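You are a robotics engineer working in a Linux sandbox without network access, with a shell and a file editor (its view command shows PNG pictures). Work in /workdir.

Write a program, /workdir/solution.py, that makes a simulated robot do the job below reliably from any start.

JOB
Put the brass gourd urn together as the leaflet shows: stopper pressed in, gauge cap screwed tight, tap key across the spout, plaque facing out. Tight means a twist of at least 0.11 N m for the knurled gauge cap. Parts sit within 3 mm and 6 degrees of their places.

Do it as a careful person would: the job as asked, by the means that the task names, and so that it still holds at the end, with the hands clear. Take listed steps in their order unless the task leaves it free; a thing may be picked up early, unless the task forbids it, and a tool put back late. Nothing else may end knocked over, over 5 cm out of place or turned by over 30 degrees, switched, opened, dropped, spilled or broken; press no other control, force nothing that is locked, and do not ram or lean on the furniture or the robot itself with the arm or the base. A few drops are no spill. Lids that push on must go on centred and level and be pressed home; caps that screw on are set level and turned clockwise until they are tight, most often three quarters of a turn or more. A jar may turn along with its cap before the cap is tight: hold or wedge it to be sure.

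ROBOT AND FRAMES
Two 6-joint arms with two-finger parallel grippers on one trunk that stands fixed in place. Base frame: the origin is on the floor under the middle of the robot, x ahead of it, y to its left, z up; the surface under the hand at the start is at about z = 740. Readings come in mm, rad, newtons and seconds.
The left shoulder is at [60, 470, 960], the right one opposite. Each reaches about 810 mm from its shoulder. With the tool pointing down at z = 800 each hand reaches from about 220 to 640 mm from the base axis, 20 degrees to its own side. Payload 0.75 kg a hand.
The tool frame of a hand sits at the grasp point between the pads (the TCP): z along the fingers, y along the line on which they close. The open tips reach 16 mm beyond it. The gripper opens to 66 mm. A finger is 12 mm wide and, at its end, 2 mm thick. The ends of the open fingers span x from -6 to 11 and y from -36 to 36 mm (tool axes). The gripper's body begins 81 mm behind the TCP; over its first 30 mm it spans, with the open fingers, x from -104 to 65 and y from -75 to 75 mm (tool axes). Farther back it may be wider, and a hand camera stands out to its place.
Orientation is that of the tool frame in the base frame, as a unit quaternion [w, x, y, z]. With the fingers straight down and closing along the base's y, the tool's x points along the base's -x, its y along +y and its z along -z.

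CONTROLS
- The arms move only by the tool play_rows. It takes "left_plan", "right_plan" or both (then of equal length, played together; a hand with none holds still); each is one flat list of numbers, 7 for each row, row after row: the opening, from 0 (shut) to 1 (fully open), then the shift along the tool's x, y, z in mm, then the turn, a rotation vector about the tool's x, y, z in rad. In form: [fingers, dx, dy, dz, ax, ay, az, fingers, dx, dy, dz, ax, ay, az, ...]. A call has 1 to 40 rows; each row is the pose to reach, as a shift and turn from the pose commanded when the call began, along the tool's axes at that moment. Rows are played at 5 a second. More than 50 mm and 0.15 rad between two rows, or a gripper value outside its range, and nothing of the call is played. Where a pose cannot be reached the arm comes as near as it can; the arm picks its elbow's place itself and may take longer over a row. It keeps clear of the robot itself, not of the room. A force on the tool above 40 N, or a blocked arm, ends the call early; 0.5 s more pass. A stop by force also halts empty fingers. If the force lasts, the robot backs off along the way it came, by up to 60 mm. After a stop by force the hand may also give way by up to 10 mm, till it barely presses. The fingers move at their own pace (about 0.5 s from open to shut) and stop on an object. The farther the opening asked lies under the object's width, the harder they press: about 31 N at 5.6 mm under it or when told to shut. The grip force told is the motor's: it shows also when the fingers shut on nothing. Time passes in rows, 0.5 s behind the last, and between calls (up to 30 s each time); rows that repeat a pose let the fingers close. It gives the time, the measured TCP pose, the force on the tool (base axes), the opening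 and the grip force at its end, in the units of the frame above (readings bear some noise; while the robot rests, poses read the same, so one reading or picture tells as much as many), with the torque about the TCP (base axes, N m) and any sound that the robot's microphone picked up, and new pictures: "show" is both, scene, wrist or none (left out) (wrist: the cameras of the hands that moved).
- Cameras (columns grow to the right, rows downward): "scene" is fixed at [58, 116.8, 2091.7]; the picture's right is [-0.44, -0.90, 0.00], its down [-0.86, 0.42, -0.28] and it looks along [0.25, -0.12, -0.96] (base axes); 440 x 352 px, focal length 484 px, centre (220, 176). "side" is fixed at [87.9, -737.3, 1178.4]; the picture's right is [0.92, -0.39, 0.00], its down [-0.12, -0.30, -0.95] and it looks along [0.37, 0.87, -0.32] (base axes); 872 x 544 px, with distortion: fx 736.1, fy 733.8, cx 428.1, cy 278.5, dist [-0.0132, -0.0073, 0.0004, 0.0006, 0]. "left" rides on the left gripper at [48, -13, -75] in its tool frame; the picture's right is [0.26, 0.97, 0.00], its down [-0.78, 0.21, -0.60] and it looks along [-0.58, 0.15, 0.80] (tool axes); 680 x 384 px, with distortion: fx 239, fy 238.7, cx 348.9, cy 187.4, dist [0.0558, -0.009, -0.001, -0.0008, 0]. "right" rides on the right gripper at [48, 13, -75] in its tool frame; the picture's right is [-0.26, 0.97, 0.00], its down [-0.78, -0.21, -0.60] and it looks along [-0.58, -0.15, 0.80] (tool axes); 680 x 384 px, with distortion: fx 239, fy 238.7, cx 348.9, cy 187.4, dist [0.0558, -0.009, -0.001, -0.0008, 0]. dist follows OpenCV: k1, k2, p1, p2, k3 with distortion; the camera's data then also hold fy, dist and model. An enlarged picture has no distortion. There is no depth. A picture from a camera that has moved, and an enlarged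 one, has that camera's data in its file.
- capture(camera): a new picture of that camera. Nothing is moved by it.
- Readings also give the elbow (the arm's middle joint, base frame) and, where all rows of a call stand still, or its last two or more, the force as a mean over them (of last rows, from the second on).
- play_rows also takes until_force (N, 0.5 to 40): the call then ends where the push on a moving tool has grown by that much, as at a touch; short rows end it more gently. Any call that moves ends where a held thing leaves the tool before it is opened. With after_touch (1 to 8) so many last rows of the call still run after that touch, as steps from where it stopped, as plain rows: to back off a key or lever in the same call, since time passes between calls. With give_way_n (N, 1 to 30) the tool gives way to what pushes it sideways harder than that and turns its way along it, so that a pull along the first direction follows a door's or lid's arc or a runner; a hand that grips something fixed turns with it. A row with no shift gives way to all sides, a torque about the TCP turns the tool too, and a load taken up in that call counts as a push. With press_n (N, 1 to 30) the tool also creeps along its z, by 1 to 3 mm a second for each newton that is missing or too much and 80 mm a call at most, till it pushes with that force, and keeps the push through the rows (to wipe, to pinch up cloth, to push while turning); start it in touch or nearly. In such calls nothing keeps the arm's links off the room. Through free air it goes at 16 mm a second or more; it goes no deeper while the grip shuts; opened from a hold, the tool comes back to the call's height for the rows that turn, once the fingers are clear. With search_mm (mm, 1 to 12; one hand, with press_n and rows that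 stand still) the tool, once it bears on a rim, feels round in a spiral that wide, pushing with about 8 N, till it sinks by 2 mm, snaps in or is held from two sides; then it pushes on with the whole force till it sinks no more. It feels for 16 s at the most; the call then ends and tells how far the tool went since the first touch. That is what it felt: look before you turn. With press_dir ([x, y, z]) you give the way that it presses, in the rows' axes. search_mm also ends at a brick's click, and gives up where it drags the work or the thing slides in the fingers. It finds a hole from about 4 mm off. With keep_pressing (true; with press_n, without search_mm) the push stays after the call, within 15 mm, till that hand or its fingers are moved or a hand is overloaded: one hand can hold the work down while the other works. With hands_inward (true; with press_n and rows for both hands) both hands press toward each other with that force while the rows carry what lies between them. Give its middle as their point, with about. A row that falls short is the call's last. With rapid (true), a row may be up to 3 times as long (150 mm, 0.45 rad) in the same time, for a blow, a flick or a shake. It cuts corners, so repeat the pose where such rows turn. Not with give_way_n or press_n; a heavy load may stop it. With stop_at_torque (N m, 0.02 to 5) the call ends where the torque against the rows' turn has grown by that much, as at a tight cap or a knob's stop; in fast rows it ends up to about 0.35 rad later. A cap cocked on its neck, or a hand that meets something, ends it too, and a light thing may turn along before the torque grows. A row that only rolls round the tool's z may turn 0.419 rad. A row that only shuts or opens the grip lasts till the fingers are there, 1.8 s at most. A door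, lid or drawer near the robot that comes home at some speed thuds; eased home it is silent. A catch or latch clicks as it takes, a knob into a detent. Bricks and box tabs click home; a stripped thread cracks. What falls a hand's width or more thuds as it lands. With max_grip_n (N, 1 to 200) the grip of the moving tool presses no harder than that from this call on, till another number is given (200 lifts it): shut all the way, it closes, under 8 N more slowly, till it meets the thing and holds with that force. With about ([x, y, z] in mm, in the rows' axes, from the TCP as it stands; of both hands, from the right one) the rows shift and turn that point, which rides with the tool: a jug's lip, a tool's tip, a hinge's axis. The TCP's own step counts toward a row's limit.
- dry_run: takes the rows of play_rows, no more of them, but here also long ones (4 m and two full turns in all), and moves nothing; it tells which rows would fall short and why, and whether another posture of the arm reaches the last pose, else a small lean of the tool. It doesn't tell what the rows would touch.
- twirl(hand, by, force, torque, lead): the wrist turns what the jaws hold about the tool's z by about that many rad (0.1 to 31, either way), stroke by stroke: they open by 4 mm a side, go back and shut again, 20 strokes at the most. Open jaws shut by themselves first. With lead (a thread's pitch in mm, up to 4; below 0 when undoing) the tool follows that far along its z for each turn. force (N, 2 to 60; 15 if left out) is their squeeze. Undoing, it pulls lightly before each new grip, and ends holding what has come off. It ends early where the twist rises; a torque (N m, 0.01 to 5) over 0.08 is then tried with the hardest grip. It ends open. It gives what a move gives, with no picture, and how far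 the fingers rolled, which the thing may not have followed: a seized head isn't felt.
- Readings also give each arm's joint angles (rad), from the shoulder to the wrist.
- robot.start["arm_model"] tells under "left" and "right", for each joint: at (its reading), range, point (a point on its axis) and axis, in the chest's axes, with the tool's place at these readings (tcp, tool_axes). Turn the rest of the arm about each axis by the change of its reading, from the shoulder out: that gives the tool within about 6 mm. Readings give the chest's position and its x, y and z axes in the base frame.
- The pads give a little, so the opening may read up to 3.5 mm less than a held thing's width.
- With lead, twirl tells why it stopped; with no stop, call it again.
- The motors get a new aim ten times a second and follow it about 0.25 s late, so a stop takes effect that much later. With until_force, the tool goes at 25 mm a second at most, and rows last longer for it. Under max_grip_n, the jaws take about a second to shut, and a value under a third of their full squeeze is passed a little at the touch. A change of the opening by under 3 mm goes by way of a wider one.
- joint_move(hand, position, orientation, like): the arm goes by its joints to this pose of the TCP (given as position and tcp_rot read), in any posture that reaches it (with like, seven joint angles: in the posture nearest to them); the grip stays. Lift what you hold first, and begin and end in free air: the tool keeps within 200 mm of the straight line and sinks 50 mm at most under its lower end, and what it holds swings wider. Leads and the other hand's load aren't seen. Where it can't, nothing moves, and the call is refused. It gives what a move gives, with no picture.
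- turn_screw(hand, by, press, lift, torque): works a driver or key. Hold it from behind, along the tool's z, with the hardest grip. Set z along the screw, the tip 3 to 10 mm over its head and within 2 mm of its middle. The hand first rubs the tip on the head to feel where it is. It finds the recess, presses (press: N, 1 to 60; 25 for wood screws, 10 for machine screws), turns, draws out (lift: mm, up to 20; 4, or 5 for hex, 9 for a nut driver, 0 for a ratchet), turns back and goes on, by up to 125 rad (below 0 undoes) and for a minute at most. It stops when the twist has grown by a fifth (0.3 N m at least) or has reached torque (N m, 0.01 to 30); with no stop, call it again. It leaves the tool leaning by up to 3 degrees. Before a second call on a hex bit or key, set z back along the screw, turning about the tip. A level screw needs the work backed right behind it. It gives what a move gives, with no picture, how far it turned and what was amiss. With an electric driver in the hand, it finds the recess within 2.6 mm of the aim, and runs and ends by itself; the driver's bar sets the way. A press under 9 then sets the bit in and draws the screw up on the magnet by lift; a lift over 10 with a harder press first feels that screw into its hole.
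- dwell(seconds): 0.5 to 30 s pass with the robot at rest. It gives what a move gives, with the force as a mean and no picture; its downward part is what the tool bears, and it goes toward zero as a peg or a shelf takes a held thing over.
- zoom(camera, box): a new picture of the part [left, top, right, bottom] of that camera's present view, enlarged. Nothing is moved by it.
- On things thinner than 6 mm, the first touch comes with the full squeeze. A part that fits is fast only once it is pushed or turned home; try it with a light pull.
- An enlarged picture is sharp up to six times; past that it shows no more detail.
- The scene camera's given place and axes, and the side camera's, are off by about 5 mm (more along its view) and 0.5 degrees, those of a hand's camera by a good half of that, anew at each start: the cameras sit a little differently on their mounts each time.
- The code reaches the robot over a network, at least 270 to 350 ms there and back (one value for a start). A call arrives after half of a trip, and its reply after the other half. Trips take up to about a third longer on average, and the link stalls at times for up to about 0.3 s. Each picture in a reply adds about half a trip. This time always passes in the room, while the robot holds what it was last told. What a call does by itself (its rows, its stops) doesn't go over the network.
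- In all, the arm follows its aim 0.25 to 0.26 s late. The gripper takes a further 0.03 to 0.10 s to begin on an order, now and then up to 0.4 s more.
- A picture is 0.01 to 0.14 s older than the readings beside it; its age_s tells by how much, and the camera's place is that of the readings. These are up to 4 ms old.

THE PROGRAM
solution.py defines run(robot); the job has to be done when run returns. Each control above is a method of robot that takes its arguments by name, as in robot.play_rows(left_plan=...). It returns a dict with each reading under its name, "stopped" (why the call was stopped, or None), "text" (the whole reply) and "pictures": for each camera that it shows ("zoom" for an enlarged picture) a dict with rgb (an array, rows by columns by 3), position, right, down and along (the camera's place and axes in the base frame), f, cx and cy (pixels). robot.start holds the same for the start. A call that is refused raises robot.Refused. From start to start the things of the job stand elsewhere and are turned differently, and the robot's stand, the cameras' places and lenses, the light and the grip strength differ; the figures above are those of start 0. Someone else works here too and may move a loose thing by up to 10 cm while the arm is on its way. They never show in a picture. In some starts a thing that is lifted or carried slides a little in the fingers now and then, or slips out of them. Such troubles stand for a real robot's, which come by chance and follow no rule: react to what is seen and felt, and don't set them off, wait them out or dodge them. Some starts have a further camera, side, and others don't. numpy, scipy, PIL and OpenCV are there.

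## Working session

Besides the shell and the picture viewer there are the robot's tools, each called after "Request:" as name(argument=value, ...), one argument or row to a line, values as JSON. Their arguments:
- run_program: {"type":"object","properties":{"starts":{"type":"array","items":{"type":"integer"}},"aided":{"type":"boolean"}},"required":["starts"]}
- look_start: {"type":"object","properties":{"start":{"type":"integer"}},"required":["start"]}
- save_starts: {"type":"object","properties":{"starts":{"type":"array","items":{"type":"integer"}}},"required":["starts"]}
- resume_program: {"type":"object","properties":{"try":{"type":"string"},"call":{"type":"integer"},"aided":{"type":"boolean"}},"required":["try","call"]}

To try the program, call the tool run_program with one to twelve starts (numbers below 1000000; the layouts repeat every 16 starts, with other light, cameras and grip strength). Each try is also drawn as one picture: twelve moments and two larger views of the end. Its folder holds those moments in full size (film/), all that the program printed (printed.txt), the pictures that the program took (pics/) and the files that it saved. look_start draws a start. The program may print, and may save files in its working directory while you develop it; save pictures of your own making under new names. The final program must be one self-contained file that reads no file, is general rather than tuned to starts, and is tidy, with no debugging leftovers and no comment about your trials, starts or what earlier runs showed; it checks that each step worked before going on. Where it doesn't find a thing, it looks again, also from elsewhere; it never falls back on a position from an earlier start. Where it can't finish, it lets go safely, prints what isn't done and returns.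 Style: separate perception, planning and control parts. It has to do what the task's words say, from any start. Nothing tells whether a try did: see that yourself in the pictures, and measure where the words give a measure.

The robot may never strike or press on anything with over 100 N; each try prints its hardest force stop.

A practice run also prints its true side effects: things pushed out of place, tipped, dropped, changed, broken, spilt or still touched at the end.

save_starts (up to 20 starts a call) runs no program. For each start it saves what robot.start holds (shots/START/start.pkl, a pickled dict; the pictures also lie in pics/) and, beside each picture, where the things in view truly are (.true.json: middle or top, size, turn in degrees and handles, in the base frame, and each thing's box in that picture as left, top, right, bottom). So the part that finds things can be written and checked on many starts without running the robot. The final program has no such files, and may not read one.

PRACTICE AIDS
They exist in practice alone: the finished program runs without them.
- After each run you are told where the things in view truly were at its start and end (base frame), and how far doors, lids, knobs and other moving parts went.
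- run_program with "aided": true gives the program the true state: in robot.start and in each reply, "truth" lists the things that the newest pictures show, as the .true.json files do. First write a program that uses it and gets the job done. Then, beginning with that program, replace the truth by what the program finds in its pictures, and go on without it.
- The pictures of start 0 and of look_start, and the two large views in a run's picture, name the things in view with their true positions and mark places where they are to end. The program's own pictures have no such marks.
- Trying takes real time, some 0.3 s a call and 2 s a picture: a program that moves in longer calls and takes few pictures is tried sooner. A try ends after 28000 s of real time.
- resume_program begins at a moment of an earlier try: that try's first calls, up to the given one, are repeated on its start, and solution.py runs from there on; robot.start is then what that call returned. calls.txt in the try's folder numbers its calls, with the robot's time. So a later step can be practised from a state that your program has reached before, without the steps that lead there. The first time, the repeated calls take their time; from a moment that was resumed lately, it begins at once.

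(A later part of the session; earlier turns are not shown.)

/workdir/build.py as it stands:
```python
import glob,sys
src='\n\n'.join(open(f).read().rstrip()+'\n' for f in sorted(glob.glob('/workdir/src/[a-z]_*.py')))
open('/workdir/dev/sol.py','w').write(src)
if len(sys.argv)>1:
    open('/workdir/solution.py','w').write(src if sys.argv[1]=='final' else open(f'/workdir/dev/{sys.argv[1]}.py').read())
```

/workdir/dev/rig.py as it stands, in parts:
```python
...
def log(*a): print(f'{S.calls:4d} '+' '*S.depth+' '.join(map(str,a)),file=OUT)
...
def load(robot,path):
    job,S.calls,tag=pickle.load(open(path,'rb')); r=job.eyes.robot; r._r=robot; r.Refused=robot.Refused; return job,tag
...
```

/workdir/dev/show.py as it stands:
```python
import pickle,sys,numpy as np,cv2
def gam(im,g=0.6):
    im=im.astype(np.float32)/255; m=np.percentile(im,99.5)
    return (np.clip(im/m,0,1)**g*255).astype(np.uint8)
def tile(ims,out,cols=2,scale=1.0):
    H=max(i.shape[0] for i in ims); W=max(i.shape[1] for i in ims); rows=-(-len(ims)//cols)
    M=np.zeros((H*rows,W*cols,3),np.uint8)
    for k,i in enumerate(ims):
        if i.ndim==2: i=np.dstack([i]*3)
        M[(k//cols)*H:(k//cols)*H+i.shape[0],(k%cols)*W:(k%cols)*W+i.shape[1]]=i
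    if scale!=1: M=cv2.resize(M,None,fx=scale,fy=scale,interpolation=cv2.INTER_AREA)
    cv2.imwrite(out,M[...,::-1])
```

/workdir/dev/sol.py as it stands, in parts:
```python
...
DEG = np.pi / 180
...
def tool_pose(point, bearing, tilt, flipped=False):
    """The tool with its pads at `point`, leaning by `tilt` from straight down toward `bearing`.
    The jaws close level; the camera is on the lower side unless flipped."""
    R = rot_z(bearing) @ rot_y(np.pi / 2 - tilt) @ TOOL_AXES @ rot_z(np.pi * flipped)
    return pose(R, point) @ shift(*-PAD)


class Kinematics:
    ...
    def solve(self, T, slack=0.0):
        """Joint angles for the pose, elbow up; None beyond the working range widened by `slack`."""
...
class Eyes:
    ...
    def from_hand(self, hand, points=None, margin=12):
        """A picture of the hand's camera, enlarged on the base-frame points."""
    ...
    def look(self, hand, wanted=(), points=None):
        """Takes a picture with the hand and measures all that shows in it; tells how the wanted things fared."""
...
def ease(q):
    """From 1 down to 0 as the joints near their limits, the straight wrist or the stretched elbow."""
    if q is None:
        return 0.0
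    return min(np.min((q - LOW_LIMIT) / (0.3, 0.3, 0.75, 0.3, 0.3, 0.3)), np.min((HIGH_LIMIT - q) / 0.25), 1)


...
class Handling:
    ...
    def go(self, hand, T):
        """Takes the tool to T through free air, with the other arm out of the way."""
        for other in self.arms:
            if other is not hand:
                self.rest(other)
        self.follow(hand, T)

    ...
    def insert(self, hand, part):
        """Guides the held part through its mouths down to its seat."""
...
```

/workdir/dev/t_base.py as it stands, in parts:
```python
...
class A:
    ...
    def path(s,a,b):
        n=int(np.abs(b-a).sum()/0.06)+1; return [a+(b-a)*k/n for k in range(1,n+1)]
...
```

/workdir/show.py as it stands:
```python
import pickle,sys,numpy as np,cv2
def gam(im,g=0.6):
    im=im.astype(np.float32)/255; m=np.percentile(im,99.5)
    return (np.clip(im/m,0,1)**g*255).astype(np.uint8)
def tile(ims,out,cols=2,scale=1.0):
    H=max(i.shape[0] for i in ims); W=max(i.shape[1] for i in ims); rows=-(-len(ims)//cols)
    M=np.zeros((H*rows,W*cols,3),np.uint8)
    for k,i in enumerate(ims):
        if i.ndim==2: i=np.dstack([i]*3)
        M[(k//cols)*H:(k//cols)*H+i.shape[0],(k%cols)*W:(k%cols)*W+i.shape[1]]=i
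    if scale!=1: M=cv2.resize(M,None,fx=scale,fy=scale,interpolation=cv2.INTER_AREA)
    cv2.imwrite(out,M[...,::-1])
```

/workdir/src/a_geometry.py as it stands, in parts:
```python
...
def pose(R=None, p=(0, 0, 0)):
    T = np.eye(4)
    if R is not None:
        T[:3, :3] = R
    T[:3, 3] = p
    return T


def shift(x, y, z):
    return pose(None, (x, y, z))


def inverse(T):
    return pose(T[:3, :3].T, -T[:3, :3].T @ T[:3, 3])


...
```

```bash
cd /workdir && cat src/f_eyes.py src/j_job.py dev/rig.py dev/dv.py dev/t_run.py
```

```text
# ======================================================================
# Perception III: taking pictures, finding things and keeping track of them
# ======================================================================

TABLE_AREA = (215, 720, -420, 480)
SEEN_SUPPORT, FOUND_SUPPORT = 0.42, 0.52
HOLDERS = {"rack": {"key": shift(0, 0, 4), "tube": shift(100, 0, 4)}, "stand": {"plaque": shift(0, 0, 4)}}
LOOKS = {       # in the order of the search: a point of each thing, and the tint that shows how far round it
    "leaflet": ((0, 0, 0), None, 0), "urn": ((0, 0, 80), "brass", 55), "dome": ((0, 0, 45), "brass", 38),
    "rack": ((50, 0, 21), "dark", 12), "stand": ((0, 0, 14), "dark", 12), "basket": ((0, 0, 30), None, 0),
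    "disc": ((0, 0, 3), None, 0), "stem": ((0, 0, 10), None, 0), "stopper": ((0, 0, 15), "brass", 11),
    "cap": ((0, 0, 20), "brass", 10), "key": ((0, 0, 39), "dark", 3), "tube": ((0, 0, 45), None, 0),
    "plaque": ((0, 0, 22), "dark", 2)}


def read_joints(reply, name, kinematics):
    mirror = -1 if name == "left" else 1
    q = np.delete(reply[name + "_joint angles"], 2) * (mirror, 1, 1, mirror, 1, mirror)
    return kinematics.refine(q, pose(kinematics.tool(q)[:3, :3], reply[name + "_position"]), sigmas(0.15, 0.15, 9, 9))


def table_grid(step, area=TABLE_AREA):
    x, y = np.meshgrid(np.arange(area[0], area[1], step), np.arange(area[2], area[3], step))
    return np.column_stack([x.ravel(), y.ravel(), np.full(x.size, TABLE_Z)])


def sweep(view, shape, rest, places, turns, covers):
    """Tries the shape, resting as in `rest`, at all places and turns: the best few base-frame poses."""
    to_camera, rated = inverse(view.camera.pose), []
    distance = np.linalg.norm(apply(to_camera, places), axis=1).mean()
    tolerance = max(2.0 * view.focal / distance, 1.5)
    cells = np.unique((places - places.min(0)) // (0.13 * distance), axis=0, return_inverse=True)[1].ravel()
    for cell in range(cells.max() + 1):
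        near = places[cells == cell]
        middle = near.mean(0)
        shifts = ((near - middle) @ to_camera[:3, :3].T).astype(np.float32)
        for turn in turns:
            outline = Outline(view, shape, to_camera @ pose(rot_z(turn), middle) @ rest, covers, samples=100)
            if outline.count >= 15:
                some = outline.some(70)
                x, y, z = (shifts[:, k, None] + outline.seen[some, k].astype(np.float32) for k in range(3))
                z = view.focal / z
                scores = view.rate(x * z + float(view.centre[0]), y * z + float(view.centre[1]),
                                   outline.normals[some], tolerance)
                rated += [(scores[k], *near[k], turn) for k in np.argsort(-scores)[:12]]
    if not rated:
        return []
    rated = np.array(rated)
    apart = np.column_stack([rated[:, 1:3], 25 * np.cos(rated[:, 4]), 25 * np.sin(rated[:, 4])])
    return [pose(rot_z(rated[k, 4]), rated[k, 1:4]) @ rest for k in distinct_best(rated[:, 0], apart, 14, 5)]


class Eyes:
    """Keeps the belief about hands and things up to date from pictures."""

    def __init__(self, robot):
        self.robot, self.belief, start = robot, Belief(), robot.start
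        self.table = Frame(self.belief, None, np.eye(4), np.zeros(6))
        self.things = {name: Thing(self.belief, name) for name in SHAPES}
        self.overhead = Frame(self.belief, None, camera_pose(start["pictures"]["scene"]), sigmas(5, 10, 0.5, 0.5))
        self.hands, self.mounts, self.clutter = {}, {}, np.zeros((0, 3))
        for name, side in (("left", 1), ("right", -1)):
            kinematics = Kinematics(np.add(start["chest position"], (60, 470 * side, 0)))
            hand = self.hands[name] = Hand(self.belief, name, kinematics, read_joints(start, name, kinematics))
            self.mounts[name] = inverse(hand.pose) @ camera_pose(start["pictures"][name])
            hand.camera = Frame(self.belief, hand, self.mounts[name], sigmas(2.6, 5, 0.3, 0.3))

    def known(self):
        return [thing for thing in self.things.values() if thing.known]

    def covers(self, camera, without=()):
        """All that may hide something from the camera, in its axes."""
        found = [(thing.shape, thing.pose) for thing in self.known() if thing not in without]
        for hand in self.hands.values():
            if hand.camera is camera:
                found += [(shape, hand.pose @ T) for shape, T in hand.pieces()[:2] if hand not in without]
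            else:
                found += [(shape, hand.pose @ T) for shape, T in hand.pieces()] + [(hand.limbs(), np.eye(4))]
        back = inverse(camera.pose)
        return [(shape, back @ T) for shape, T in found]

    # ---------------------------------------------------------------- pictures

    def from_above(self, area=TABLE_AREA):
        """The scene camera's picture, four times enlarged where it shows the area."""
        whole = self.robot.capture(camera="scene")["pictures"]["scene"]
        view, (height, width) = View(whole, self.overhead), whole["rgb"].shape[:2]
        places = table_grid(20, (area[0] + 25, area[1] + 40, area[2] + 40, area[3] - 40))
        pixels = view.project(apply(inverse(self.overhead.pose), np.vstack([places, places + 150 * UP])))
        big = cv2.resize(whole["rgb"], None, fx=4, fy=4, interpolation=cv2.INTER_CUBIC).astype(np.float32)
        gains = [1.0]
        for column, row in np.unique(pixels[view.inside(pixels)] // (width / 4, height / 4), axis=0):
            box_ = [int(v) for v in np.array([column, row, column + 1, row + 1]) * (width, height, width, height) / 4]
            tile = self.robot.zoom(camera="scene", box=box_)["pictures"]["zoom"]
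            scale = 4 * whole["f"] / tile["f"]
            offset = 4 * np.array([whole["cx"], whole["cy"]]) - 0.5 - scale * (np.array([tile["cx"], tile["cy"]]) - 0.5)
            placed = cv2.warpAffine(tile["rgb"], np.column_stack([scale * np.eye(2), offset]), big.shape[1::-1],
                                    borderMode=cv2.BORDER_REPLICATE)
            part = slice(4 * box_[1], 4 * box_[3]), slice(4 * box_[0], 4 * box_[2])
            unclipped = np.maximum(big[part], placed[part]).max(2) < 250
            gains.append(big[part][unclipped].mean() / placed[part][unclipped].mean())
            big[part] = placed[part] * gains[-1]
        rgb = np.clip(big / max(gains) + 0.5, 0, 255).astype(np.uint8)
        return View({"rgb": rgb, **{key: 4 * whole[key] for key in ("f", "cx", "cy")}}, self.overhead)

    def from_hand(self, hand, points=None, margin=12):
        """A picture of the hand's camera, enlarged on the base-frame points."""
        lens = self.robot.start["pictures"][hand.name]
        size = np.array(lens["rgb"].shape[1::-1], float)
        low, high = np.zeros(2), size
        if points is not None:
            seen = apply(inverse(hand.camera.pose), points)
            depth = np.maximum(seen[:, 2:], 40)
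            pixels = np.clip(seen[:, :2] / depth * lens["f"] + (lens["cx"], lens["cy"]), 0, size)
            half = size * np.clip(((np.ptp(pixels, axis=0) / 2 + margin * lens["f"] / depth.mean()) / size).max(),
                                  max(lens["f"] / depth.mean() / 8, 0.1), 0.5)
            middle = np.clip((pixels.min(0) + pixels.max(0)) / 2, half, size - half)
            low, high = middle - half, middle + half
        picture = self.robot.zoom(camera=hand.name, box=[round(v) for v in (*low, *high)])["pictures"]["zoom"]
        read = camera_pose(picture) @ inverse(self.mounts[hand.name])
        hand.read(hand.kinematics.refine(hand.q, read, sigmas(0.1, 0.1, 0.05, 0.05)))
        hand.age()
        return View(picture, hand.camera)

    # ---------------------------------------------------------------- tracking

    def check(self, view, thing, needed=SEEN_SUPPORT):
        """Measures the thing in the view. True: seen; False: not where it should be; None: hidden."""
        expected, J = self.belief.relation(view.camera, thing)
        cov = J @ self.belief.cov @ J.T
        match = best_match(view, thing.shape, expected, cov + thing.mishap, self.covers(view.camera, [thing]))
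        if match is None or match.support < needed:
            return match and False
        if match.evidence(expected, cov + thing.mishap) > match.evidence(expected, cov) + 2:
            thing.loosen(thing.mishap)
        self.belief.observe(view.camera, thing, match.anchor, match.info, match.pull)
        return True

    def look(self, hand, wanted=(), points=None):
        """Takes a picture with the hand and measures all that shows in it; tells how the wanted things fared."""
        view, outcome = self.from_hand(hand, points), {}
        if points is None and hand.held is None:
            self.check_fingers(view, hand)
        for thing in sorted(self.known(), key=lambda thing: -thing.shape.radius):
            if thing in wanted:
                outcome[thing] = self.check(view, thing)
            elif thing.name != "leaflet" and self.shows_well(view, thing):
                self.check(view, thing, needed=0.62)
        return [outcome.get(thing) for thing in wanted]

    def shows_well(self, view, thing):
        T = self.belief.relation(view.camera, thing)[0]
        return Outline(view, thing.shape, T, self.covers(view.camera, [thing]), samples=100).extent > 250

    def check_fingers(self, view, hand):
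        """Measures where the hand's camera sits, by the fingers in its picture."""
        expected, J = self.belief.relation(view.camera, hand)
        match = best_match(view, Jaws(hand.opening), expected, J @ self.belief.cov @ J.T, [])
        if match is None or match.support < 0.6:
            return False
        damping = np.linalg.inv(np.eye(6) + match.info @ np.diag(sigmas(0.4, 0.4, 0.4, 0.4) ** 2))
        self.belief.observe(view.camera, hand, match.anchor, damping @ match.info, damping @ match.pull)
        return True

    # ---------------------------------------------------------------- searching

    def free_places(self, view, name, area):
        """Places in view that are not taken and show the thing's tint."""
        (_, _, height), tint, radius = LOOKS[name]
        places = table_grid(3.0, area)
        seen = apply(inverse(view.camera.pose), places + height * UP)
        pixels = view.project(seen)
        keep = view.inside(pixels) & (seen[:, 2] > 60)
        if tint and keep.any():
            width = int(1.6 * radius * view.focal / np.median(seen[keep, 2])) + 1
            share = cv2.blur(view.tints[tint].astype(np.float32), (width, width))
            share = cv2.dilate(share, np.ones((int(12 * view.focal / np.median(seen[keep, 2])) + 1,) * 2))
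            keep[keep] = share[tuple(pixels[keep].astype(int).T[::-1])] > (0.75 if radius > 20 else 0.4)
        keep[keep] = uncovered(seen[keep], self.covers(view.camera))
        for thing in self.known():
            local = apply(inverse(thing.pose), places[keep] + 10 * UP)
            behind = (local[:, 0] > 0) & (np.abs(local[:, 1]) < 210) & (thing.name == "leaflet")
            keep[keep] = (thing.shape.distance(local, 7) > 6) & ~behind
        return places[keep]

    def find(self, view, name, area=TABLE_AREA):
        """Searches the table for the thing, and takes it into the belief if it shows."""
        thing, held = self.things[name], HOLDERS.get(name, {})
        shape = Shape(thing.shape.solids + [solid.moved(T) for other, T in held.items()
                                            for solid in SHAPES[other].solids]) if held else thing.shape
        turns = [0.0] if shape.round else np.arange(0, 2 * np.pi, min(5 / shape.radius, 0.15))
        if name == "leaflet":
            area, turns = (560, 820, -200, 300), np.arange(-25, 26, 1.5) * DEG
        places, covers, rated = self.free_places(view, name, area), self.covers(view.camera), [(0, None, None)]
        rest = shift(*LOOKS[name][0] * np.array([-1, -1, 0]))
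        for T in sweep(view, shape, rest, places, turns, covers) if len(places) else ():
            thing.put(self.table, T, sigmas(3, 0.3, 0.1, 0 if shape.round else 3), about=pose(None, T[:3, 3]))
            expected, J = self.belief.relation(view.camera, thing)
            match = best_match(view, shape, expected, J @ self.belief.cov @ J.T, covers)
            if match:
                shown = match.outline.count / Outline(view, shape, match.pose).count
                rated.append((match.support * min(shown + 0.2, 1), match, T))
        rating, match, T = max(rated, key=lambda entry: entry[0])
        if rating < FOUND_SUPPORT:
            return False
        level = pose(None, T[:3, 3])
        thing.put(self.table, T, sigmas(40, 0.3, 0.1, 0 if shape.round else 20), about=level)
        thing.known, thing.mishap = True, thing.doubt(sigmas(4, 0, 0, 0 if shape.round else 3), about=level)
        self.belief.observe(view.camera, thing, match.anchor, match.info, match.pull)
        for other, T in held.items():
            self.stow(self.things[other], thing, thing.pose @ T)
        return True

    @staticmethod
    def stow(thing, holder, T):
        """Notes that the thing stands loosely in a holder."""
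        turn = {"key": 4, "plaque": 2}.get(thing.name, 0)
        thing.put(holder, T, sigmas(0.8, 0.4, 1.2, turn))
        thing.known, thing.mishap = True, thing.doubt(sigmas(1.5, 2, 2, 2 * turn))

    def note_clutter(self, view):
        """Takes colourful patches that belong to nothing known for low obstacles."""
        mask, back = view.tints["colourful"].astype(np.uint8), inverse(view.camera.pose)
        for thing in self.known():
            hull = cv2.convexHull(view.project(apply(back, thing.cloud())).astype(np.int32))
            cv2.polylines(cv2.fillConvexPoly(mask, hull, 0), [hull], True, 0, 15)
        mask = cv2.morphologyEx(mask, cv2.MORPH_OPEN, np.ones((5, 5), np.uint8))
        places = table_grid(5.0) + 12 * UP
        pixels = view.project(apply(back, places))
        keep = view.inside(pixels)
        self.clutter = places[keep][mask[tuple(pixels[keep].astype(int).T[::-1])] > 0]
# ======================================================================
# The job
# ======================================================================


class Job(Handling):
    def steps(self):
        return [self.begin, self.survey, self.calibrate, self.face_urn, self.bring_near] + [
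            (lambda part=part: self.mount(part)) for part in PARTS.values()] + [self.finish]

    def begin(self):
        for hand, arm in self.arms.items():
            up = hand.kinematics.solve(raised(hand.pose, max(1060 - hand.pose[2, 3], 0)), slack=0.1)
            arm.travel([q for q in (up, hand.kinematics.solve(rest_pose(hand))) if q is not None])
            arm.reset_aim()

    def survey(self):
        view = self.eyes.from_above()
        for name in LOOKS:
            thing = self.things[name]
            if not (thing.known and self.eyes.check(view, thing)):
                thing.known = False
                if not self.eyes.find(view, name):
                    raise Setback(f"the {name} is not to be seen")
        self.eyes.note_clutter(view)

    def calibrate(self):
        for hand in self.arms:
            self.eyes.look(hand)
            middle = self.urn.pose[:3, 3] + 70 * UP
            for turn, tilt in ((-25, 42), (25, 18)):
                toward = middle - hand.kinematics.shoulder
                T = self.planner.vantage(hand, middle, np.arctan2(toward[1], toward[0]) + turn * DEG, tilt * DEG, 330)
                if T is not None:
                    self.go(hand, T)
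                    self.eyes.look(hand)

    def face_urn(self):
        left = self.planner.urn_turn()
        while abs(left) > 6 * DEG:
            before = heading(self.urn.pose)
            self.turn_urn(left)
            left -= wrap(heading(self.urn.pose) - before)

    def bring_near(self):
        poses = self.planner.poses()
        for part in PARTS.values():
            direct = self.planner.transfer(part, poses[part.name], raised(self.seat(part), part.drop), poses, poses)
            if direct.quality < 0.35:
                quality, hold, spot = self.planner.detour(part, poses, poses)
                if quality > direct.quality + 0.1:
                    self.pick(part, hold)
                    self.set_aside(hold.hand, part, spot)
            poses[part.name] = self.seat(part)

    def mount(self, part):
        poses = self.planner.poses()
        hold = self.planner.transfer(part, poses[part.name], raised(self.seat(part), part.drop), poses, poses)
        if hold.hand is None:
            raise Setback(f"no hand can fit the {part.name}")
        self.pick(part, hold)
        self.insert(hold.hand, part)
        self.leave_in_urn(hold.hand, part)

    def finish(self):
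        for hand in self.arms:
            self.rest(hand)
# dev wrapper: logging, overlays, checkpoints
import sys; sys.path.insert(0,'/workdir/dev')
import sol
from sol import *
import dv, pickle, os, time, json, traceback, functools
np.set_printoptions(suppress=True,precision=1,linewidth=220)
OUT=open('log.txt','w',buffering=1) if '/runs/' in os.getcwd() else sys.stdout
class S: calls=0; depth=0; job=None; truth={}; t=0; views=0
def log(*a): print(f'{S.calls:4d} '+' '*S.depth+' '.join(map(str,a)),file=OUT)
class Rec:
    def __init__(s,r): s._r=r; s.start=r.start; s.Refused=r.Refused
    def __getattr__(s,n):
        if n.startswith('_'): raise AttributeError(n)
        def f(**k):
            r=getattr(s._r,n)(**k); S.calls+=1; S.t=r.get('t',S.t)
            if r.get('truth'): S.truth={t['name'].split()[-1]:t for t in r['truth']}
            if r.get('stopped'): log('STOPPED',r['stopped'])
            extra={k:v for k,v in r.items() if any(w in k for w in ('sound','short','heard'))}
            if extra: log('EXTRA',extra)
            return r
        return f
    def __getstate__(s): return dict(start={k:v for k,v in s.start.items()})
    def __setstate__(s,d): s.__dict__.update(d)
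def six(T): v=to_six(T); return f'{v[:3]}{v[3:]/DEG}'
def flush():
    by={}
    for v,n,m in dv.LOG: by.setdefault(id(v),(v,[]))[1].append((n,m))
    for v,ms in by.values():
        cv2.imwrite(f'v{S.calls:04d}.jpg',dv.draw(v,ms)[...,::-1])
    txt=' '.join(f'{n}{m.support:.2f}'.replace('0.','.') if m else f'{n}-' for _,n,m in dv.LOG); dv.LOG.clear(); return txt
def wrapm(cls,name,after=None,quiet=False):
    f=getattr(cls,name)
    @functools.wraps(f)
    def g(self,*a,**k):
        if not quiet: log(name,*[getattr(x,'name',None) or (f'{x.hand.name} q{x.quality:.2f} tilt{np.arccos(-x.grasp[2,2])/DEG:.0f} turn{x.turn/DEG:.0f}' if isinstance(x,Hold) and x.hand else f'{x:.2f}' if isinstance(x,float) else '') for x in a]); S.depth+=1
        try: r=f(self,*a,**k)
        except Exception as e:
            if not quiet and not getattr(e,'told',0): log('!!',repr(e)); e.told=1
            raise
        finally: S.depth-=not quiet
        if after: after(self,r,*a,**k)
        return r
    setattr(cls,name,g)
def rel(E,t):
    p=PARTS.get(t.name)
    if not p: return ''
    D=inverse(E.things['urn'].pose@p.seat)@t.pose; s=''
    if np.linalg.norm(D[:2,3])<25: s=f' seat{D[:3,3]}{to_six(D)[3:]/DEG if not t.shape.round else (D[:2,2]/DEG)}'
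    if isinstance(t.parent,Hand): s+=f' inhand{apply(t.local,(0,0,t.parent.grip.height))-PAD}'
    return s
def after_look(E,r,hand,wanted=(),points=None):
    b=getattr(S,'before',None); d=to_six(inverse(b)@hand.pose)
    log('look',flush(),f'dH{np.linalg.norm(d[:3]):.1f}/{np.linalg.norm(d[3:])/DEG:.1f}',rel(E,wanted[0]) if wanted else '',f'w{hand.opening}')
def after_pic(E,r,hand,*a,**k): S.before=hand.pose.copy()
wrapm(Eyes,'look',after_look,True); wrapm(Eyes,'from_hand',after_pic,True)
wrapm(Eyes,'find',lambda E,r,v,n,*a,**k: log('find',n,r,E.things[n].pose[:3,3],' '.join(f'{m.support:.2f}' for _,_,m in dv.LOG[-5:] if m)) if not r or S.calls>40 else None,True)
wrapm(Eyes,'note_clutter',lambda *a: flush(),True)
wrapm(Arm,'settle',lambda A,r,*a,**k: log('settle',r) if np.linalg.norm(r)>1.2 else None,True)
for n in ('pick','grip','insert','release','set_aside','turn_urn','press','screw','recover','survey','mount'):
    if hasattr(Job,n): wrapm(Job,n)
wrapm(Job,'lower',lambda J,r,*a,**k: log(f'lowered {r:.1f}'),True)
wrapm(Job,'swing',lambda J,r,h,ax,an,*a,**k: log(f'swing {an/DEG:.0f} -> {r/DEG:.0f}'),True)
def save(job,tag): pickle.dump((job,S.calls,tag),open(f'state_{S.calls}.pkl','wb')); log('saved',tag)
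def load(robot,path):
    job,S.calls,tag=pickle.load(open(path,'rb')); r=job.eyes.robot; r._r=robot; r.Refused=robot.Refused; return job,tag
def main(robot,state=None,stop=None):
    job,first=load(robot,state) if state else (Job(Rec(robot)),0); t=time.time()
    try:
        for k,step in list(enumerate(job.steps()))[first:stop]:
            save(job,k); step()
    except Exception: traceback.print_exc(file=OUT); print(traceback.format_exc()[-300:])
    log('end',f'sim {S.t} real {time.time()-t:.0f}'); return job
# dev helpers: overlays and truth comparison
import sol
from sol import *
from show import *
def truth_poses(tr):
    W={}
    for t in tr or []:
        k=t['name'].split()[-1]
        if k in SHAPES and 'foot_top_z' in t and 'gift' not in t['name']:
            W[k]=pose(rot_z(t['yaw']*DEG),[*t['centre'][:2],t['foot_top_z'][0]])
            if k=='urn': W[k]=W[k]@shift(-6.5,28.5,0)
    return W
def draw(view,matches,z=1):
    im=cv2.resize(gam(view.rgb),None,fx=z,fy=z,interpolation=cv2.INTER_CUBIC)
    for name,m in matches:
        if m is None or not hasattr(m,'weights'): continue
        px=view.project(apply(m.pose,m.outline.points))
        for p,w in zip(px,m.weights): cv2.circle(im,tuple(np.round(((p+.5)*z-.5)*16).astype(int)),16,(0,255,0) if w>.4 else (255,0,0),-1,cv2.LINE_AA,4)
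        cv2.putText(im,f'{name} {m.support:.2f}',tuple((px.mean(0)*z).astype(int)),0,.45,(0,255,255),1)
    return im
LOG=[]
_bm=sol.best_match
def bm(view,shape,*a):
    m=_bm(view,shape,*a); n=[k for k,v in SHAPES.items() if v is shape]; LOG.append((view,n[0] if n else type(shape).__name__,m)); return m
sol.best_match=bm
import sys; sys.path.insert(0,'/workdir/dev')
import rig
def run(robot): rig.main(robot)
```

```bash
cd /workdir && cat src/g_planning.py; ls runs/020_start5 | head -100 | tr '\n' ' '; ls
```

```text
# ======================================================================
# Planning: holds, strokes and routes that the arms reach and that touch nothing
# ======================================================================

TILTS = np.array([28, 32, 23, 38, 16, 45, 8, 53, 0, 62]) * DEG
PLATFORM_X, PLATFORM_Z = 170.0, 838.0
GOOD_ENOUGH = 0.55


def rest_pose(hand):
    """Out of the way and of the scene camera's sight, with the hand's camera facing the work."""
    return tool_pose((285, 430 * hand.side, 1030), -62 * DEG * hand.side, 34 * DEG)


def ease(q):
    """From 1 down to 0 as the joints near their limits, the straight wrist or the stretched elbow."""
    if q is None:
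        return 0.0
    return min(np.min((q - LOW_LIMIT) / (0.3, 0.3, 0.75, 0.3, 0.3, 0.3)), np.min((HIGH_LIMIT - q) / 0.25), 1)


def ways_in(part, grip):
    return [spin(bearing - grip.bearings[0]) @ pose(rot_x(lean_)) for lean_ in part.leans for bearing in grip.bearings]


class Body:
    """A gripper, and what it holds, as points in the tool's axes; each point needs some room round it."""

    def __init__(self, hand, opening, held=None):
        pieces = hand.pieces(opening) + [(FINGERTIPS[side], shift(0, side * opening / 2, 0)) for side in (1, -1)]
        if held:
            pieces.append((held.shape, held.local))
        self.points = np.vstack([apply(T, shape.cloud) for shape, T in pieces])
        self.padding = 0.025 * np.linalg.norm(self.points - PAD, axis=1)


class Room:
    """What a hand has to keep clear of, with the things at the given poses."""

    def __init__(self, eyes, hand, poses, without=()):
        self.bodies = [(SHAPES[name], T, 0) for name, T in poses.items() if name not in without]
        for other in eyes.hands.values():
            if other is not hand:
                T = rest_pose(other)
                self.bodies += [(shape, T @ place, 15) for shape, place in other.pieces()]
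        self.centres = np.array([apply(T, shape.centre) for shape, T, _ in self.bodies])
        self.radii = np.array([shape.radius + extra for shape, _, extra in self.bodies])
        self.clutter = cKDTree(eyes.clutter[:, :2]) if len(eyes.clutter) else None

    def clearance(self, body, T, cap):
        """How far the body, with the tool at T, stays from everything; `cap` at the most."""
        points = apply(T, body.points)
        low, high, reach = points.min(0), points.max(0), cap + 6
        gaps = np.minimum(points[:, 2] - TABLE_Z, np.maximum(points[:, 0] - PLATFORM_X, points[:, 2] - PLATFORM_Z))
        apart = np.linalg.norm(self.centres - np.clip(self.centres, low, high), axis=1) - self.radii
        for number in np.flatnonzero(apart < reach):
            shape, place, extra = self.bodies[number]
            gaps = np.minimum(gaps, shape.distance(apply(inverse(place), points), reach + extra) - extra)
        above = points[:, 2] - TABLE_Z - 20
        near = above < reach
        if self.clutter and near.any():
            beside = self.clutter.query(points[near, :2], distance_upper_bound=reach + 5)[0] - 5
            gaps[near] = np.minimum(gaps[near], np.maximum(beside, above[near]))
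        return min((gaps - body.padding).min(), cap)


@dataclass(frozen=True)
class Hold:
    quality: float
    hand: Hand = None
    grip: Grip = None
    grasp: np.ndarray = None    # the tool in the part's axes
    turn: float = 0.0           # for a stroke: how far the hand swings round the part's axis


class Planner:
    def __init__(self, eyes):
        self.eyes = eyes

    def poses(self):
        return {thing.name: thing.pose for thing in self.eyes.known()}

    # ---------------------------------------------------------------- holds

    @staticmethod
    def reach(hand, T, rise):
        """How easily the arm goes straight up and down between T and `rise` above it."""
        low = hand.kinematics.solve(T)
        high = None if low is None else hand.kinematics.solve(raised(T, rise))
        if high is None or np.abs(high - low).max() > 0.012 * rise + 0.3:
            return 0.0
        return min(ease(low), ease(high) + 0.15, ease(hand.kinematics.solve(raised(T, rise / 2))))

    @staticmethod
    def leeway(room, body, T, rise):
        """How freely the gripper goes straight up and down there, from 1 down to 0."""
        least = 1.0
        for height in (0, 8, 20, 35, 55, 80, 110):
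            if height < rise and least > 0:
                least = min(least, room.clearance(body, raised(T, height), 5) / 5)
        return least

    def best_of(self, hand, room, body, tools, rise, floor):
        """The quality and number of the best of the tool poses, if it beats `floor`. The first wins a tie."""
        reach = np.array([self.reach(hand, T, rise) for T in tools]) - 1e-6 * np.arange(len(tools))
        best = floor, None
        for number in np.argsort(-reach):
            if reach[number] <= best[0]:
                break
            worth = min(reach[number], 0.1 * reach[number] + 0.9 * self.leeway(room, body, tools[number], rise))
            best = max(best, (worth, number), key=lambda entry: entry[0])
        return best

    def transfer(self, part, source, target, before, after, flips=(False,)):
        """The best hold for taking the part from `source`, among the things `before`, to `target`."""
        best, rise = Hold(0.1), part.mouths[0][0] + 12
        for hand in self.eyes.hands.values():
            rooms = [Room(self.eyes, hand, poses, [part.name]) for poses in (before, after)]
            for grip in part.grips:
                body = Body(hand, grip.opening)
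                for tilt, flipped in itertools.product(TILTS, flips):
                    merit = 1 - abs(tilt - 28 * DEG) * 0.5 - 0.2 * flipped
                    if merit <= best.quality:
                        continue
                    grasps = [tool_pose((0, 0, grip.height), bearing, tilt, flipped) for bearing in grip.bearings]
                    floor = best.quality / merit
                    tools = [target @ way @ grasps[0] for way in ways_in(part, grip)]
                    put, way = self.best_of(hand, rooms[1], body, tools, rise, floor)
                    if way is not None:
                        take, way = self.best_of(hand, rooms[0], body, [source @ G for G in grasps], 40, floor)
                    if way is not None:
                        best = Hold(merit * min(put, take), hand, grip, grasps[way])
        return best if best.hand else Hold(0.0)

    def way_in(self, hand, part, grip, target):
        """The pose, relative to `target`, in which the held part is best put there."""
        ways, held = ways_in(part, grip), inverse(self.eyes.things[part.name].local)
        room, tools = Room(self.eyes, hand, self.poses(), [part.name]), [target @ way @ held for way in ways]
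        best = self.best_of(hand, room, Body(hand, grip.opening), tools, part.mouths[0][0] + 12, 0.03)[1]
        return None if best is None else ways[best]

    def stroke(self, name, grip, poses, wanted, hands=None):
        """The hold with which a hand turns the thing farthest, up to the angle `wanted`."""
        best, step = Hold(0.0), np.sign(wanted) * 10 * DEG
        bearings = np.arange(36) * step - heading(poses[name])
        for hand in hands or self.eyes.hands.values():
            room, body = Room(self.eyes, hand, poses, [name]), Body(hand, grip.opening)
            for tilt in TILTS[[0, 3, 4, 5]]:
                grasps = [tool_pose((0, 0, grip.height), bearing, tilt) for bearing in bearings]
                worth = np.array([self.reach(hand, poses[name] @ G, 25) for G in grasps])
                for k in np.flatnonzero(worth > 0.35):
                    worth[k] = min(worth[k], self.leeway(room, body, poses[name] @ grasps[k], 25))
                for first, count in itertools.product(range(36), range(1, int(np.ceil(wanted / step)) + 1)):
                    least, turn = np.roll(worth, -first)[:count + 1].min(), min(count * abs(step), abs(wanted))
                    if least > 0.35 and turn * (1 + 0.3 * least) > best.quality:
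                        best = Hold(turn * (1 + 0.3 * least), hand, grip, grasps[first], np.sign(wanted) * turn)
        return best

    # ---------------------------------------------------------------- the urn's turn, and free places

    def workability(self, urn, floor):
        """How well the parts round the urn's belly can be fitted if it stands so."""
        now, least = self.poses(), 1.0
        poses = {**now, "urn": urn}
        for part in PARTS.values():
            seat = urn @ part.seat
            if part.seat[:2, 3].any() and least > floor:
                direct = self.transfer(part, now[part.name], seat, {**poses, "urn": now["urn"]}, poses).quality
                relayed = 0.8 * self.transfer(part, seat, seat, poses, poses).quality if direct < GOOD_ENOUGH else 0
                least = min(least, max(direct, relayed))
            poses[part.name] = seat
        if least > floor:
            least = min(least, abs(self.stroke("cap", PARTS["cap"].grips[0], poses, -90 * DEG).turn) / (80 * DEG))
        return least

    def in_the_way(self, turn):
        """The things that the urn would sweep against in turning so far."""
        poses, urn = self.poses(), SHAPES["urn"]
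        steps = [inverse(poses["urn"] @ spin(angle)) for angle in np.linspace(0, turn, int(abs(turn) / 0.08) + 2)[1:]]
        return [name for name, T in poses.items() if name != "urn" and self.eyes.things[name].parent.parent is None
                and min(urn.distance(apply(back @ T, SHAPES[name].cloud), 10).min() for back in steps) < 7]

    def urn_turn(self):
        """The angle by which the urn has to be turned on the spot; 0 if all can be reached as it stands."""
        urn = self.eyes.things["urn"].pose
        best, best_turn = self.workability(urn, 0), 0.0
        facing = wrap(-np.pi / 2 - heading(urn))       # this turn brings the tap toward the robot
        for extra in np.array([0, 12, -12, 24, -24, 40, -40, 60, -60, 80]) * DEG:
            if best >= GOOD_ENOUGH:
                break
            worth = self.workability(urn @ spin(facing + extra), best + 0.08)
            if worth > best + 0.08:
                best, best_turn = worth, wrap(facing + extra)
        if best_turn == 0:
            return 0.0
        ways = best_turn, best_turn - np.sign(best_turn) * 2 * np.pi
        return min(ways, key=lambda turn: abs(turn) + sum(3 if name in PARTS else 30 for name in self.in_the_way(turn)))

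    def free_spots(self, name, keep_off=0.0):
        """Upright poses on the table with room all round, the roomiest first."""
        poses, places = self.poses(), table_grid(25, (280, 560, -200, 260))
        room = np.linalg.norm(places - poses["urn"][:3, 3], axis=1) - keep_off
        for other, T in poses.items():
            if other != name:
                room = np.minimum(room, cKDTree(apply(T, SHAPES[other].cloud)[:, :2]).query(places[:, :2])[0])
        if len(self.eyes.clutter):
            room = np.minimum(room, cKDTree(self.eyes.clutter[:, :2]).query(places[:, :2])[0])
        room -= SHAPES[name].high[:2].max() + 12
        return [pose(None, places[k]) for k in distinct_best(np.sqrt(np.maximum(room, 0)), places, 45, 12)]

    def detour(self, part, before, after, keep_off=0.0):
        """For a part that cannot go straight to its seat: a hold for now, and the spot to stand it on."""
        now, best = self.poses(), (0.0, Hold(0.0), None)
        seat, bare = raised(after["urn"] @ part.seat, part.drop), replace(part, mouths=((25, None),), leans=(0.0,))
        for spot in self.free_spots(part.name, keep_off):
            for T in [spot] if SHAPES[part.name].round else [spot @ spin(k * np.pi / 4) for k in range(8)]:
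                later = self.transfer(part, T, seat, before, after).quality
                first = self.transfer(bare, now[part.name], T, now, now) if later > best[0] else Hold(0.0)
                best = max(best, (min(later, first.quality), first, T), key=lambda entry: entry[0])
                if best[0] > 0.7:
                    return best
        return best

    # ---------------------------------------------------------------- routes

    def vantage(self, hand, point, bearing, tilt, distance):
        """A free pose from which the hand's camera sees the point clear of the fingers, or None."""
        room, body = Room(self.eyes, hand, self.poses()), Body(hand, hand.opening, hand.held)
        for extra in (0, 40, 80, 120):
            T = tool_pose((0, 0, 0), bearing, tilt)
            camera = T @ hand.camera.local
            T = shift(*point - apply(camera, (distance + extra) * unit((-0.08, -0.33, 1)))) @ T
            if ease(hand.kinematics.solve(T)) > 0.3 and room.clearance(body, T, 30) >= 30:
                return T
        return None

    def route(self, hand, goal):
        """Joint stations from where the hand is to the pose `goal`, or None."""
        room = Room(self.eyes, hand, self.poses(), [hand.held.name] if hand.held else ())
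        body, ends = Body(hand, hand.opening, hand.held), (hand.pose, goal)
        floors = [min(room.clearance(body, T, 20), 20) - 1.5 for T in ends]
        last = hand.joints_for(goal, slack=0.12)
        if last is None:
            return None

        def clear(q, to, margin):
            moved = np.linalg.norm(apply(hand.pose_at(to), body.points[::40]) - apply(hand.pose_at(q), body.points[::40]),
                                   axis=1).max()
            for part in np.linspace(0, 1, int(moved / 14) + 2)[1:]:
                T = hand.pose_at(q + part * (to - q))
                needed = min(margin, *(floor + 0.12 * np.linalg.norm((T - end)[:3, 3]) for floor, end in zip(floors, ends)))
                if room.clearance(body, T, margin) < needed:
                    return False
            return True

        def ladder(T, q, margin):
            """Ways up and back from one end of the route."""
            back = unit(np.append((hand.kinematics.shoulder - T[:3, 3])[:2], 0))
            ways = [[q]]
            for lift, away in ((30, 0), (30, 0), (40, 0), (40, 0), (40, 20), (40, 20), (40, 20), (40, 20)):
                for draw in (away, 40):
                    above = shift(*(lift * UP + draw * back)) @ T
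                    step = hand.joints_for(above, slack=0.05)
                    if step is not None and np.abs(step - ways[-1][-1]).max() < 1 and clear(ways[-1][-1], step, margin):
                        T = above
                        ways.append(ways[-1] + [step])
                        break
                else:
                    break
            return ways

        resting = hand.kinematics.solve(rest_pose(hand))
        high = hand.kinematics.solve(raised(rest_pose(hand), 130))
        for margin in (20, 9):
            if clear(hand.q, last, margin):
                return [last]
            ups, downs = ladder(hand.pose, hand.q, margin), ladder(goal, last, margin)
            pairs = sorted(itertools.product(ups, downs), key=lambda pair: len(pair[0]) + len(pair[1]))
            for up, down in pairs[1:]:
                if clear(up[-1], down[-1], margin):
                    return up[1:] + down[::-1]
            for via in (resting, high):
                up, down = ([way for way in ways if clear(way[-1], via, margin)][:1] for ways in (ups, downs))
                if up and down:
                    return up[0][1:] + [via] + down[0][::-1]
        return None
calls.txt film film.png log.txt pics printed.txt solution.py state_0.pkl state_16.pkl state_28.pkl state_4.pkl v0016.jpg v0017.jpg v0019.jpg v0021.jpg v0022.jpg v0026.jpg v0028.jpg v0033.jpg v0040.jpg v0042.jpg v0045.jpg v0053.jpg v0058.jpg v0060.jpg v0068.jpg v0071.jpg v0073.jpg v0075.jpg v0077.jpg v0079.jpg v0081.jpg v0085.jpg v0089.jpg v0091.jpg v0093.jpg v0095.jpg v0097.jpg v0099.jpg v0106.jpg v0111.jpg v0113.jpg v0115.jpg v0117.jpg v0119.jpg v0121.jpg v0128.jpg v0135.jpg v0137.jpg v0139.jpg v0141.jpg v0143.jpg v0145.jpg v0148.jpg v0156.jpg v0158.jpg v0160.jpg v0162.jpg v0164.jpg NOTES.md
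build.py
dev
mont.py
pics
runs
shots
show.py
solution.py
src
start0
summ.py
```

```bash
cd /workdir && cat dev/mos.py; cat runs/020_start5/printed.txt | tail -30; ls start0 start0/pics pics | head -40; python dev/mos.py /tmp/m.png 2 runs/020_start5/v0060.jpg runs/020_start5/v0073.jpg runs/020_start5/v0079.jpg runs/020_start5/v0097.jpg
```

```text
import sys; sys.path.insert(0,'/workdir/dev')
from show import *
def mosaic(d):
    c=d['scene']; M=np.zeros((352*4,440*4,3),np.uint8)
    for t in d['tiles']:
        x=int(round(4*c['cx']-t['cx'])); y=int(round(4*c['cy']-t['cy'])); M[y:y+352,x:x+440]=t['rgb']
    return M
if __name__=='__main__':
    d=pickle.load(open(sys.argv[1],'rb')); M=mosaic(d); print(len(d['tiles']),d['tiles'][0]['f'],d['scene']['f'],[k for k in d['tiles'][0]]); cv2.imwrite('/tmp/m.png',M[352:,:1400,::-1])
 self.insert(hold.hand, part)
    ~~~~~~~~~~~^^^^^^^^^^^^^^^^^
  File "/workdir/dev/rig.py", line 36, in g
    try: r=f(self,*a,**k)
           ~^^^^^^^^^^^^^
  File "/workdir/dev/sol.py", line 1798, in insert
    raise Setback(f"the {part.name} does not go in")
sol.Setback: the stem does not go in

pics:

start0:
pics

start0/pics:
000_left.json
000_left.png
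000_right.json
000_right.png
000_scene.json
000_scene.png
000_side.json
000_side.pngTraceback (most recent call last):
  File "/workdir/dev/mos.py", line 9, in <module>
    d=pickle.load(open(sys.argv[1],'rb')); M=mosaic(d); print(len(d['tiles']),d['tiles'][0]['f'],d['scene']['f'],[k for k in d['tiles'][0]]); cv2.imwrite('/tmp/m.png',M[352:,:1400,::-1])
_pickle.UnpicklingError: A load persistent id instruction was encountered, but no persistent_load function was specified.
```

View /workdir/start0/pics/000_side.png

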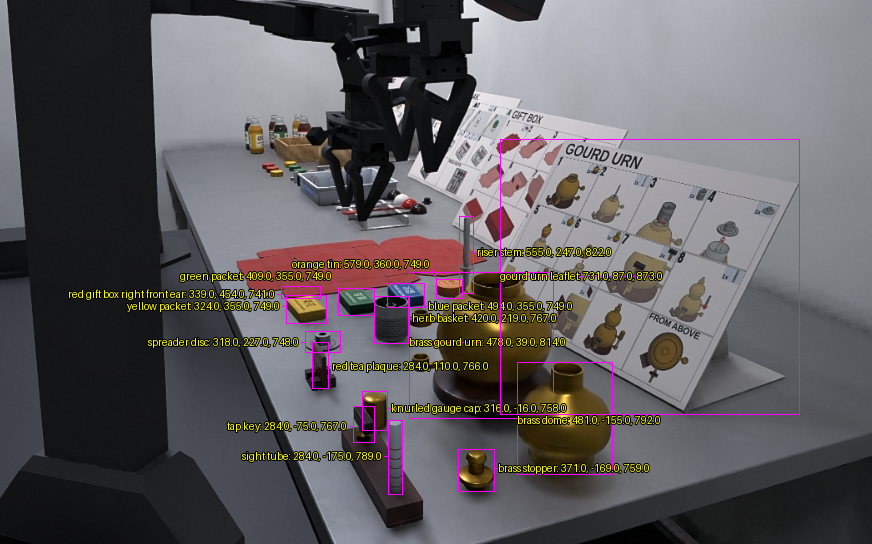

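```bash
cd /workdir && cat > m.py <<'E'
# montage: python m.py cols file...  (or: python m.py cols runNN 60 73 79)
import sys,cv2,glob,numpy as np
cols=int(sys.argv[1]); a=sys.argv[2:]
if a[0].startswith('run') and '/' not in a[0]:
    d=sorted(glob.glob(f'/workdir/runs/{int(a[0][3:]):03d}_*'))[0]; a=[f'{d}/v{int(x):04d}.jpg' for x in a[1:]]
ims=[]
for f in a:
    i=cv2.imread(f)
    if i is None: print('missing',f); continue
    i=cv2.resize(i,(680,int(i.shape[0]*680/i.shape[1])),interpolation=cv2.INTER_AREA); cv2.putText(i,f.split('/')[-1],(4,14),0,.5,(0,255,255),1); ims.append(i)
h=max(i.shape[0] for i in ims); ims=[np.pad(i,((0,h-i.shape[0]),(0,0),(0,0))) for i in ims]
while len(ims)%cols: ims.append(0*ims[0])
cv2.imwrite('/tmp/m.png',np.vstack([np.hstack(ims[k:k+cols]) for k in range(0,len(ims),cols)]))
E
python m.py 2 run20 60 73 79 97; ls shots | head -50 | tr '\n' ' '; ls /workdir/shots/0 /workdir/shots/0/pics; ls runs | tr '\n' ' '
```

```text
0 1 10 100 1004 1005 1006 1007 101 102 103 11 12 13 14 15 16 17 18 19 2 3 4 5 50008 50009 50010 50011 6 7 8 9 /workdir/shots/0:
pics
start.pkl

/workdir/shots/0/pics:
000_left.json
000_left.png
000_left.true.json
000_right.json
000_right.png
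000_right.true.json
000_scene.json
000_scene.png
000_scene.true.json
000_side.json
000_side.png
000_side.true.json
002_start0 003_start0 005_start14 005_start3 005_start5 005_start6 006_start5 007_start2 008_start2 009_start12 010_start12 011_start0 011_start5 011_start7 012_start12 013_start12 014_start12 015_start12 016_start5 017_start5 018_start1 018_start11 018_start12 018_start14 018_start4 018_start9 019_start0 020_start5 
```

View /tmp/m.png

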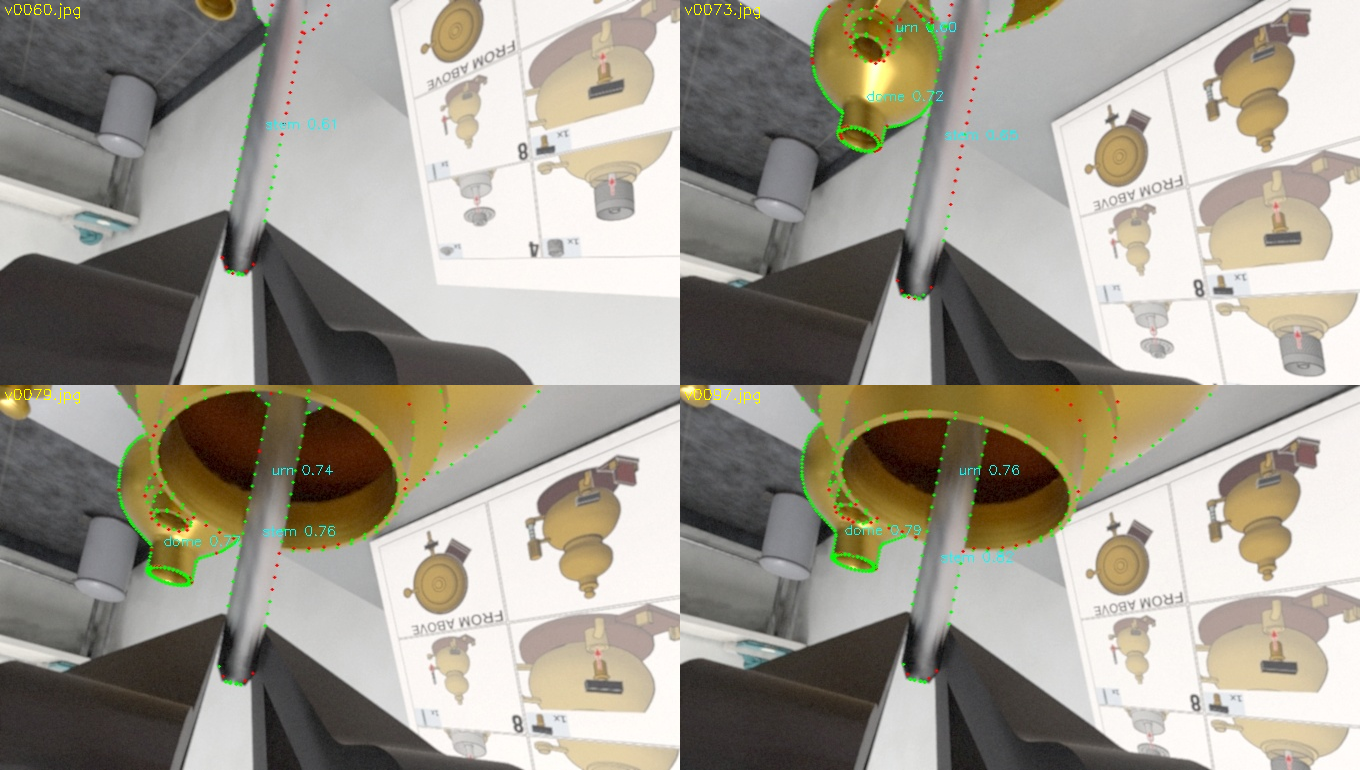

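```bash
cd /workdir && cat dev/show.py && cat > dev/t_inside.py <<'E'
import sys; sys.path.insert(0,'/workdir/dev')
import rig
from rig import *
def run(robot):
    job,_=load(robot,'/workdir/runs/020_start5/state_28.pkl')
    hand=job.eyes.hands['left']; u=job.urn.pose[:3,3]
    n=0
    for hgt,off in ((290,0),(290,14),(260,-12)):
      best=None
      for b in np.arange(-180,180,10)*DEG:
        for t in (0,10,20,30,36,45):
          for fl in (0,1):
            T=tool_pose((0,0,0),b,t*DEG,fl); C=T@hand.camera.local
            T=shift(*(u+(off,0,hgt)-C[:3,3]))@T; C=T@hand.camera.local
            d=C[:3,:3].T@(0,0,-1)
            if d[2]>0 and -.6<d[1]/d[2]<-0.05 and abs(d[0]/d[2])<.9:
                e=ease(hand.kinematics.solve(T))
                if best is None or e>best[0]: best=(e,T,b/DEG,t,fl)
      log(best[0],best[2:])
      job.go(hand,best[1]); job.eyes.look(hand,[job.urn])
      v=job.eyes.from_hand(hand,u+(0,0,30)+np.array([[30,30,0],[-30,-30,0]]),margin=5)
      pickle.dump((v.rgb,v.focal,v.centre,inverse(job.urn.pose)@hand.camera.pose),open(f'in{n}.pkl','wb')); cv2.imwrite(f'in{n}.png',v.rgb[...,::-1]); n+=1
E
python build.py t_inside
```

```text
import pickle,sys,numpy as np,cv2
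def gam(im,g=0.6):
    im=im.astype(np.float32)/255; m=np.percentile(im,99.5)
    return (np.clip(im/m,0,1)**g*255).astype(np.uint8)
def tile(ims,out,cols=2,scale=1.0):
    H=max(i.shape[0] for i in ims); W=max(i.shape[1] for i in ims); rows=-(-len(ims)//cols)
    M=np.zeros((H*rows,W*cols,3),np.uint8)
    for k,i in enumerate(ims):
        if i.ndim==2: i=np.dstack([i]*3)
        M[(k//cols)*H:(k//cols)*H+i.shape[0],(k%cols)*W:(k%cols)*W+i.shape[1]]=i
    if scale!=1: M=cv2.resize(M,None,fx=scale,fy=scale,interpolation=cv2.INTER_AREA)
    cv2.imwrite(out,M[...,::-1])
```

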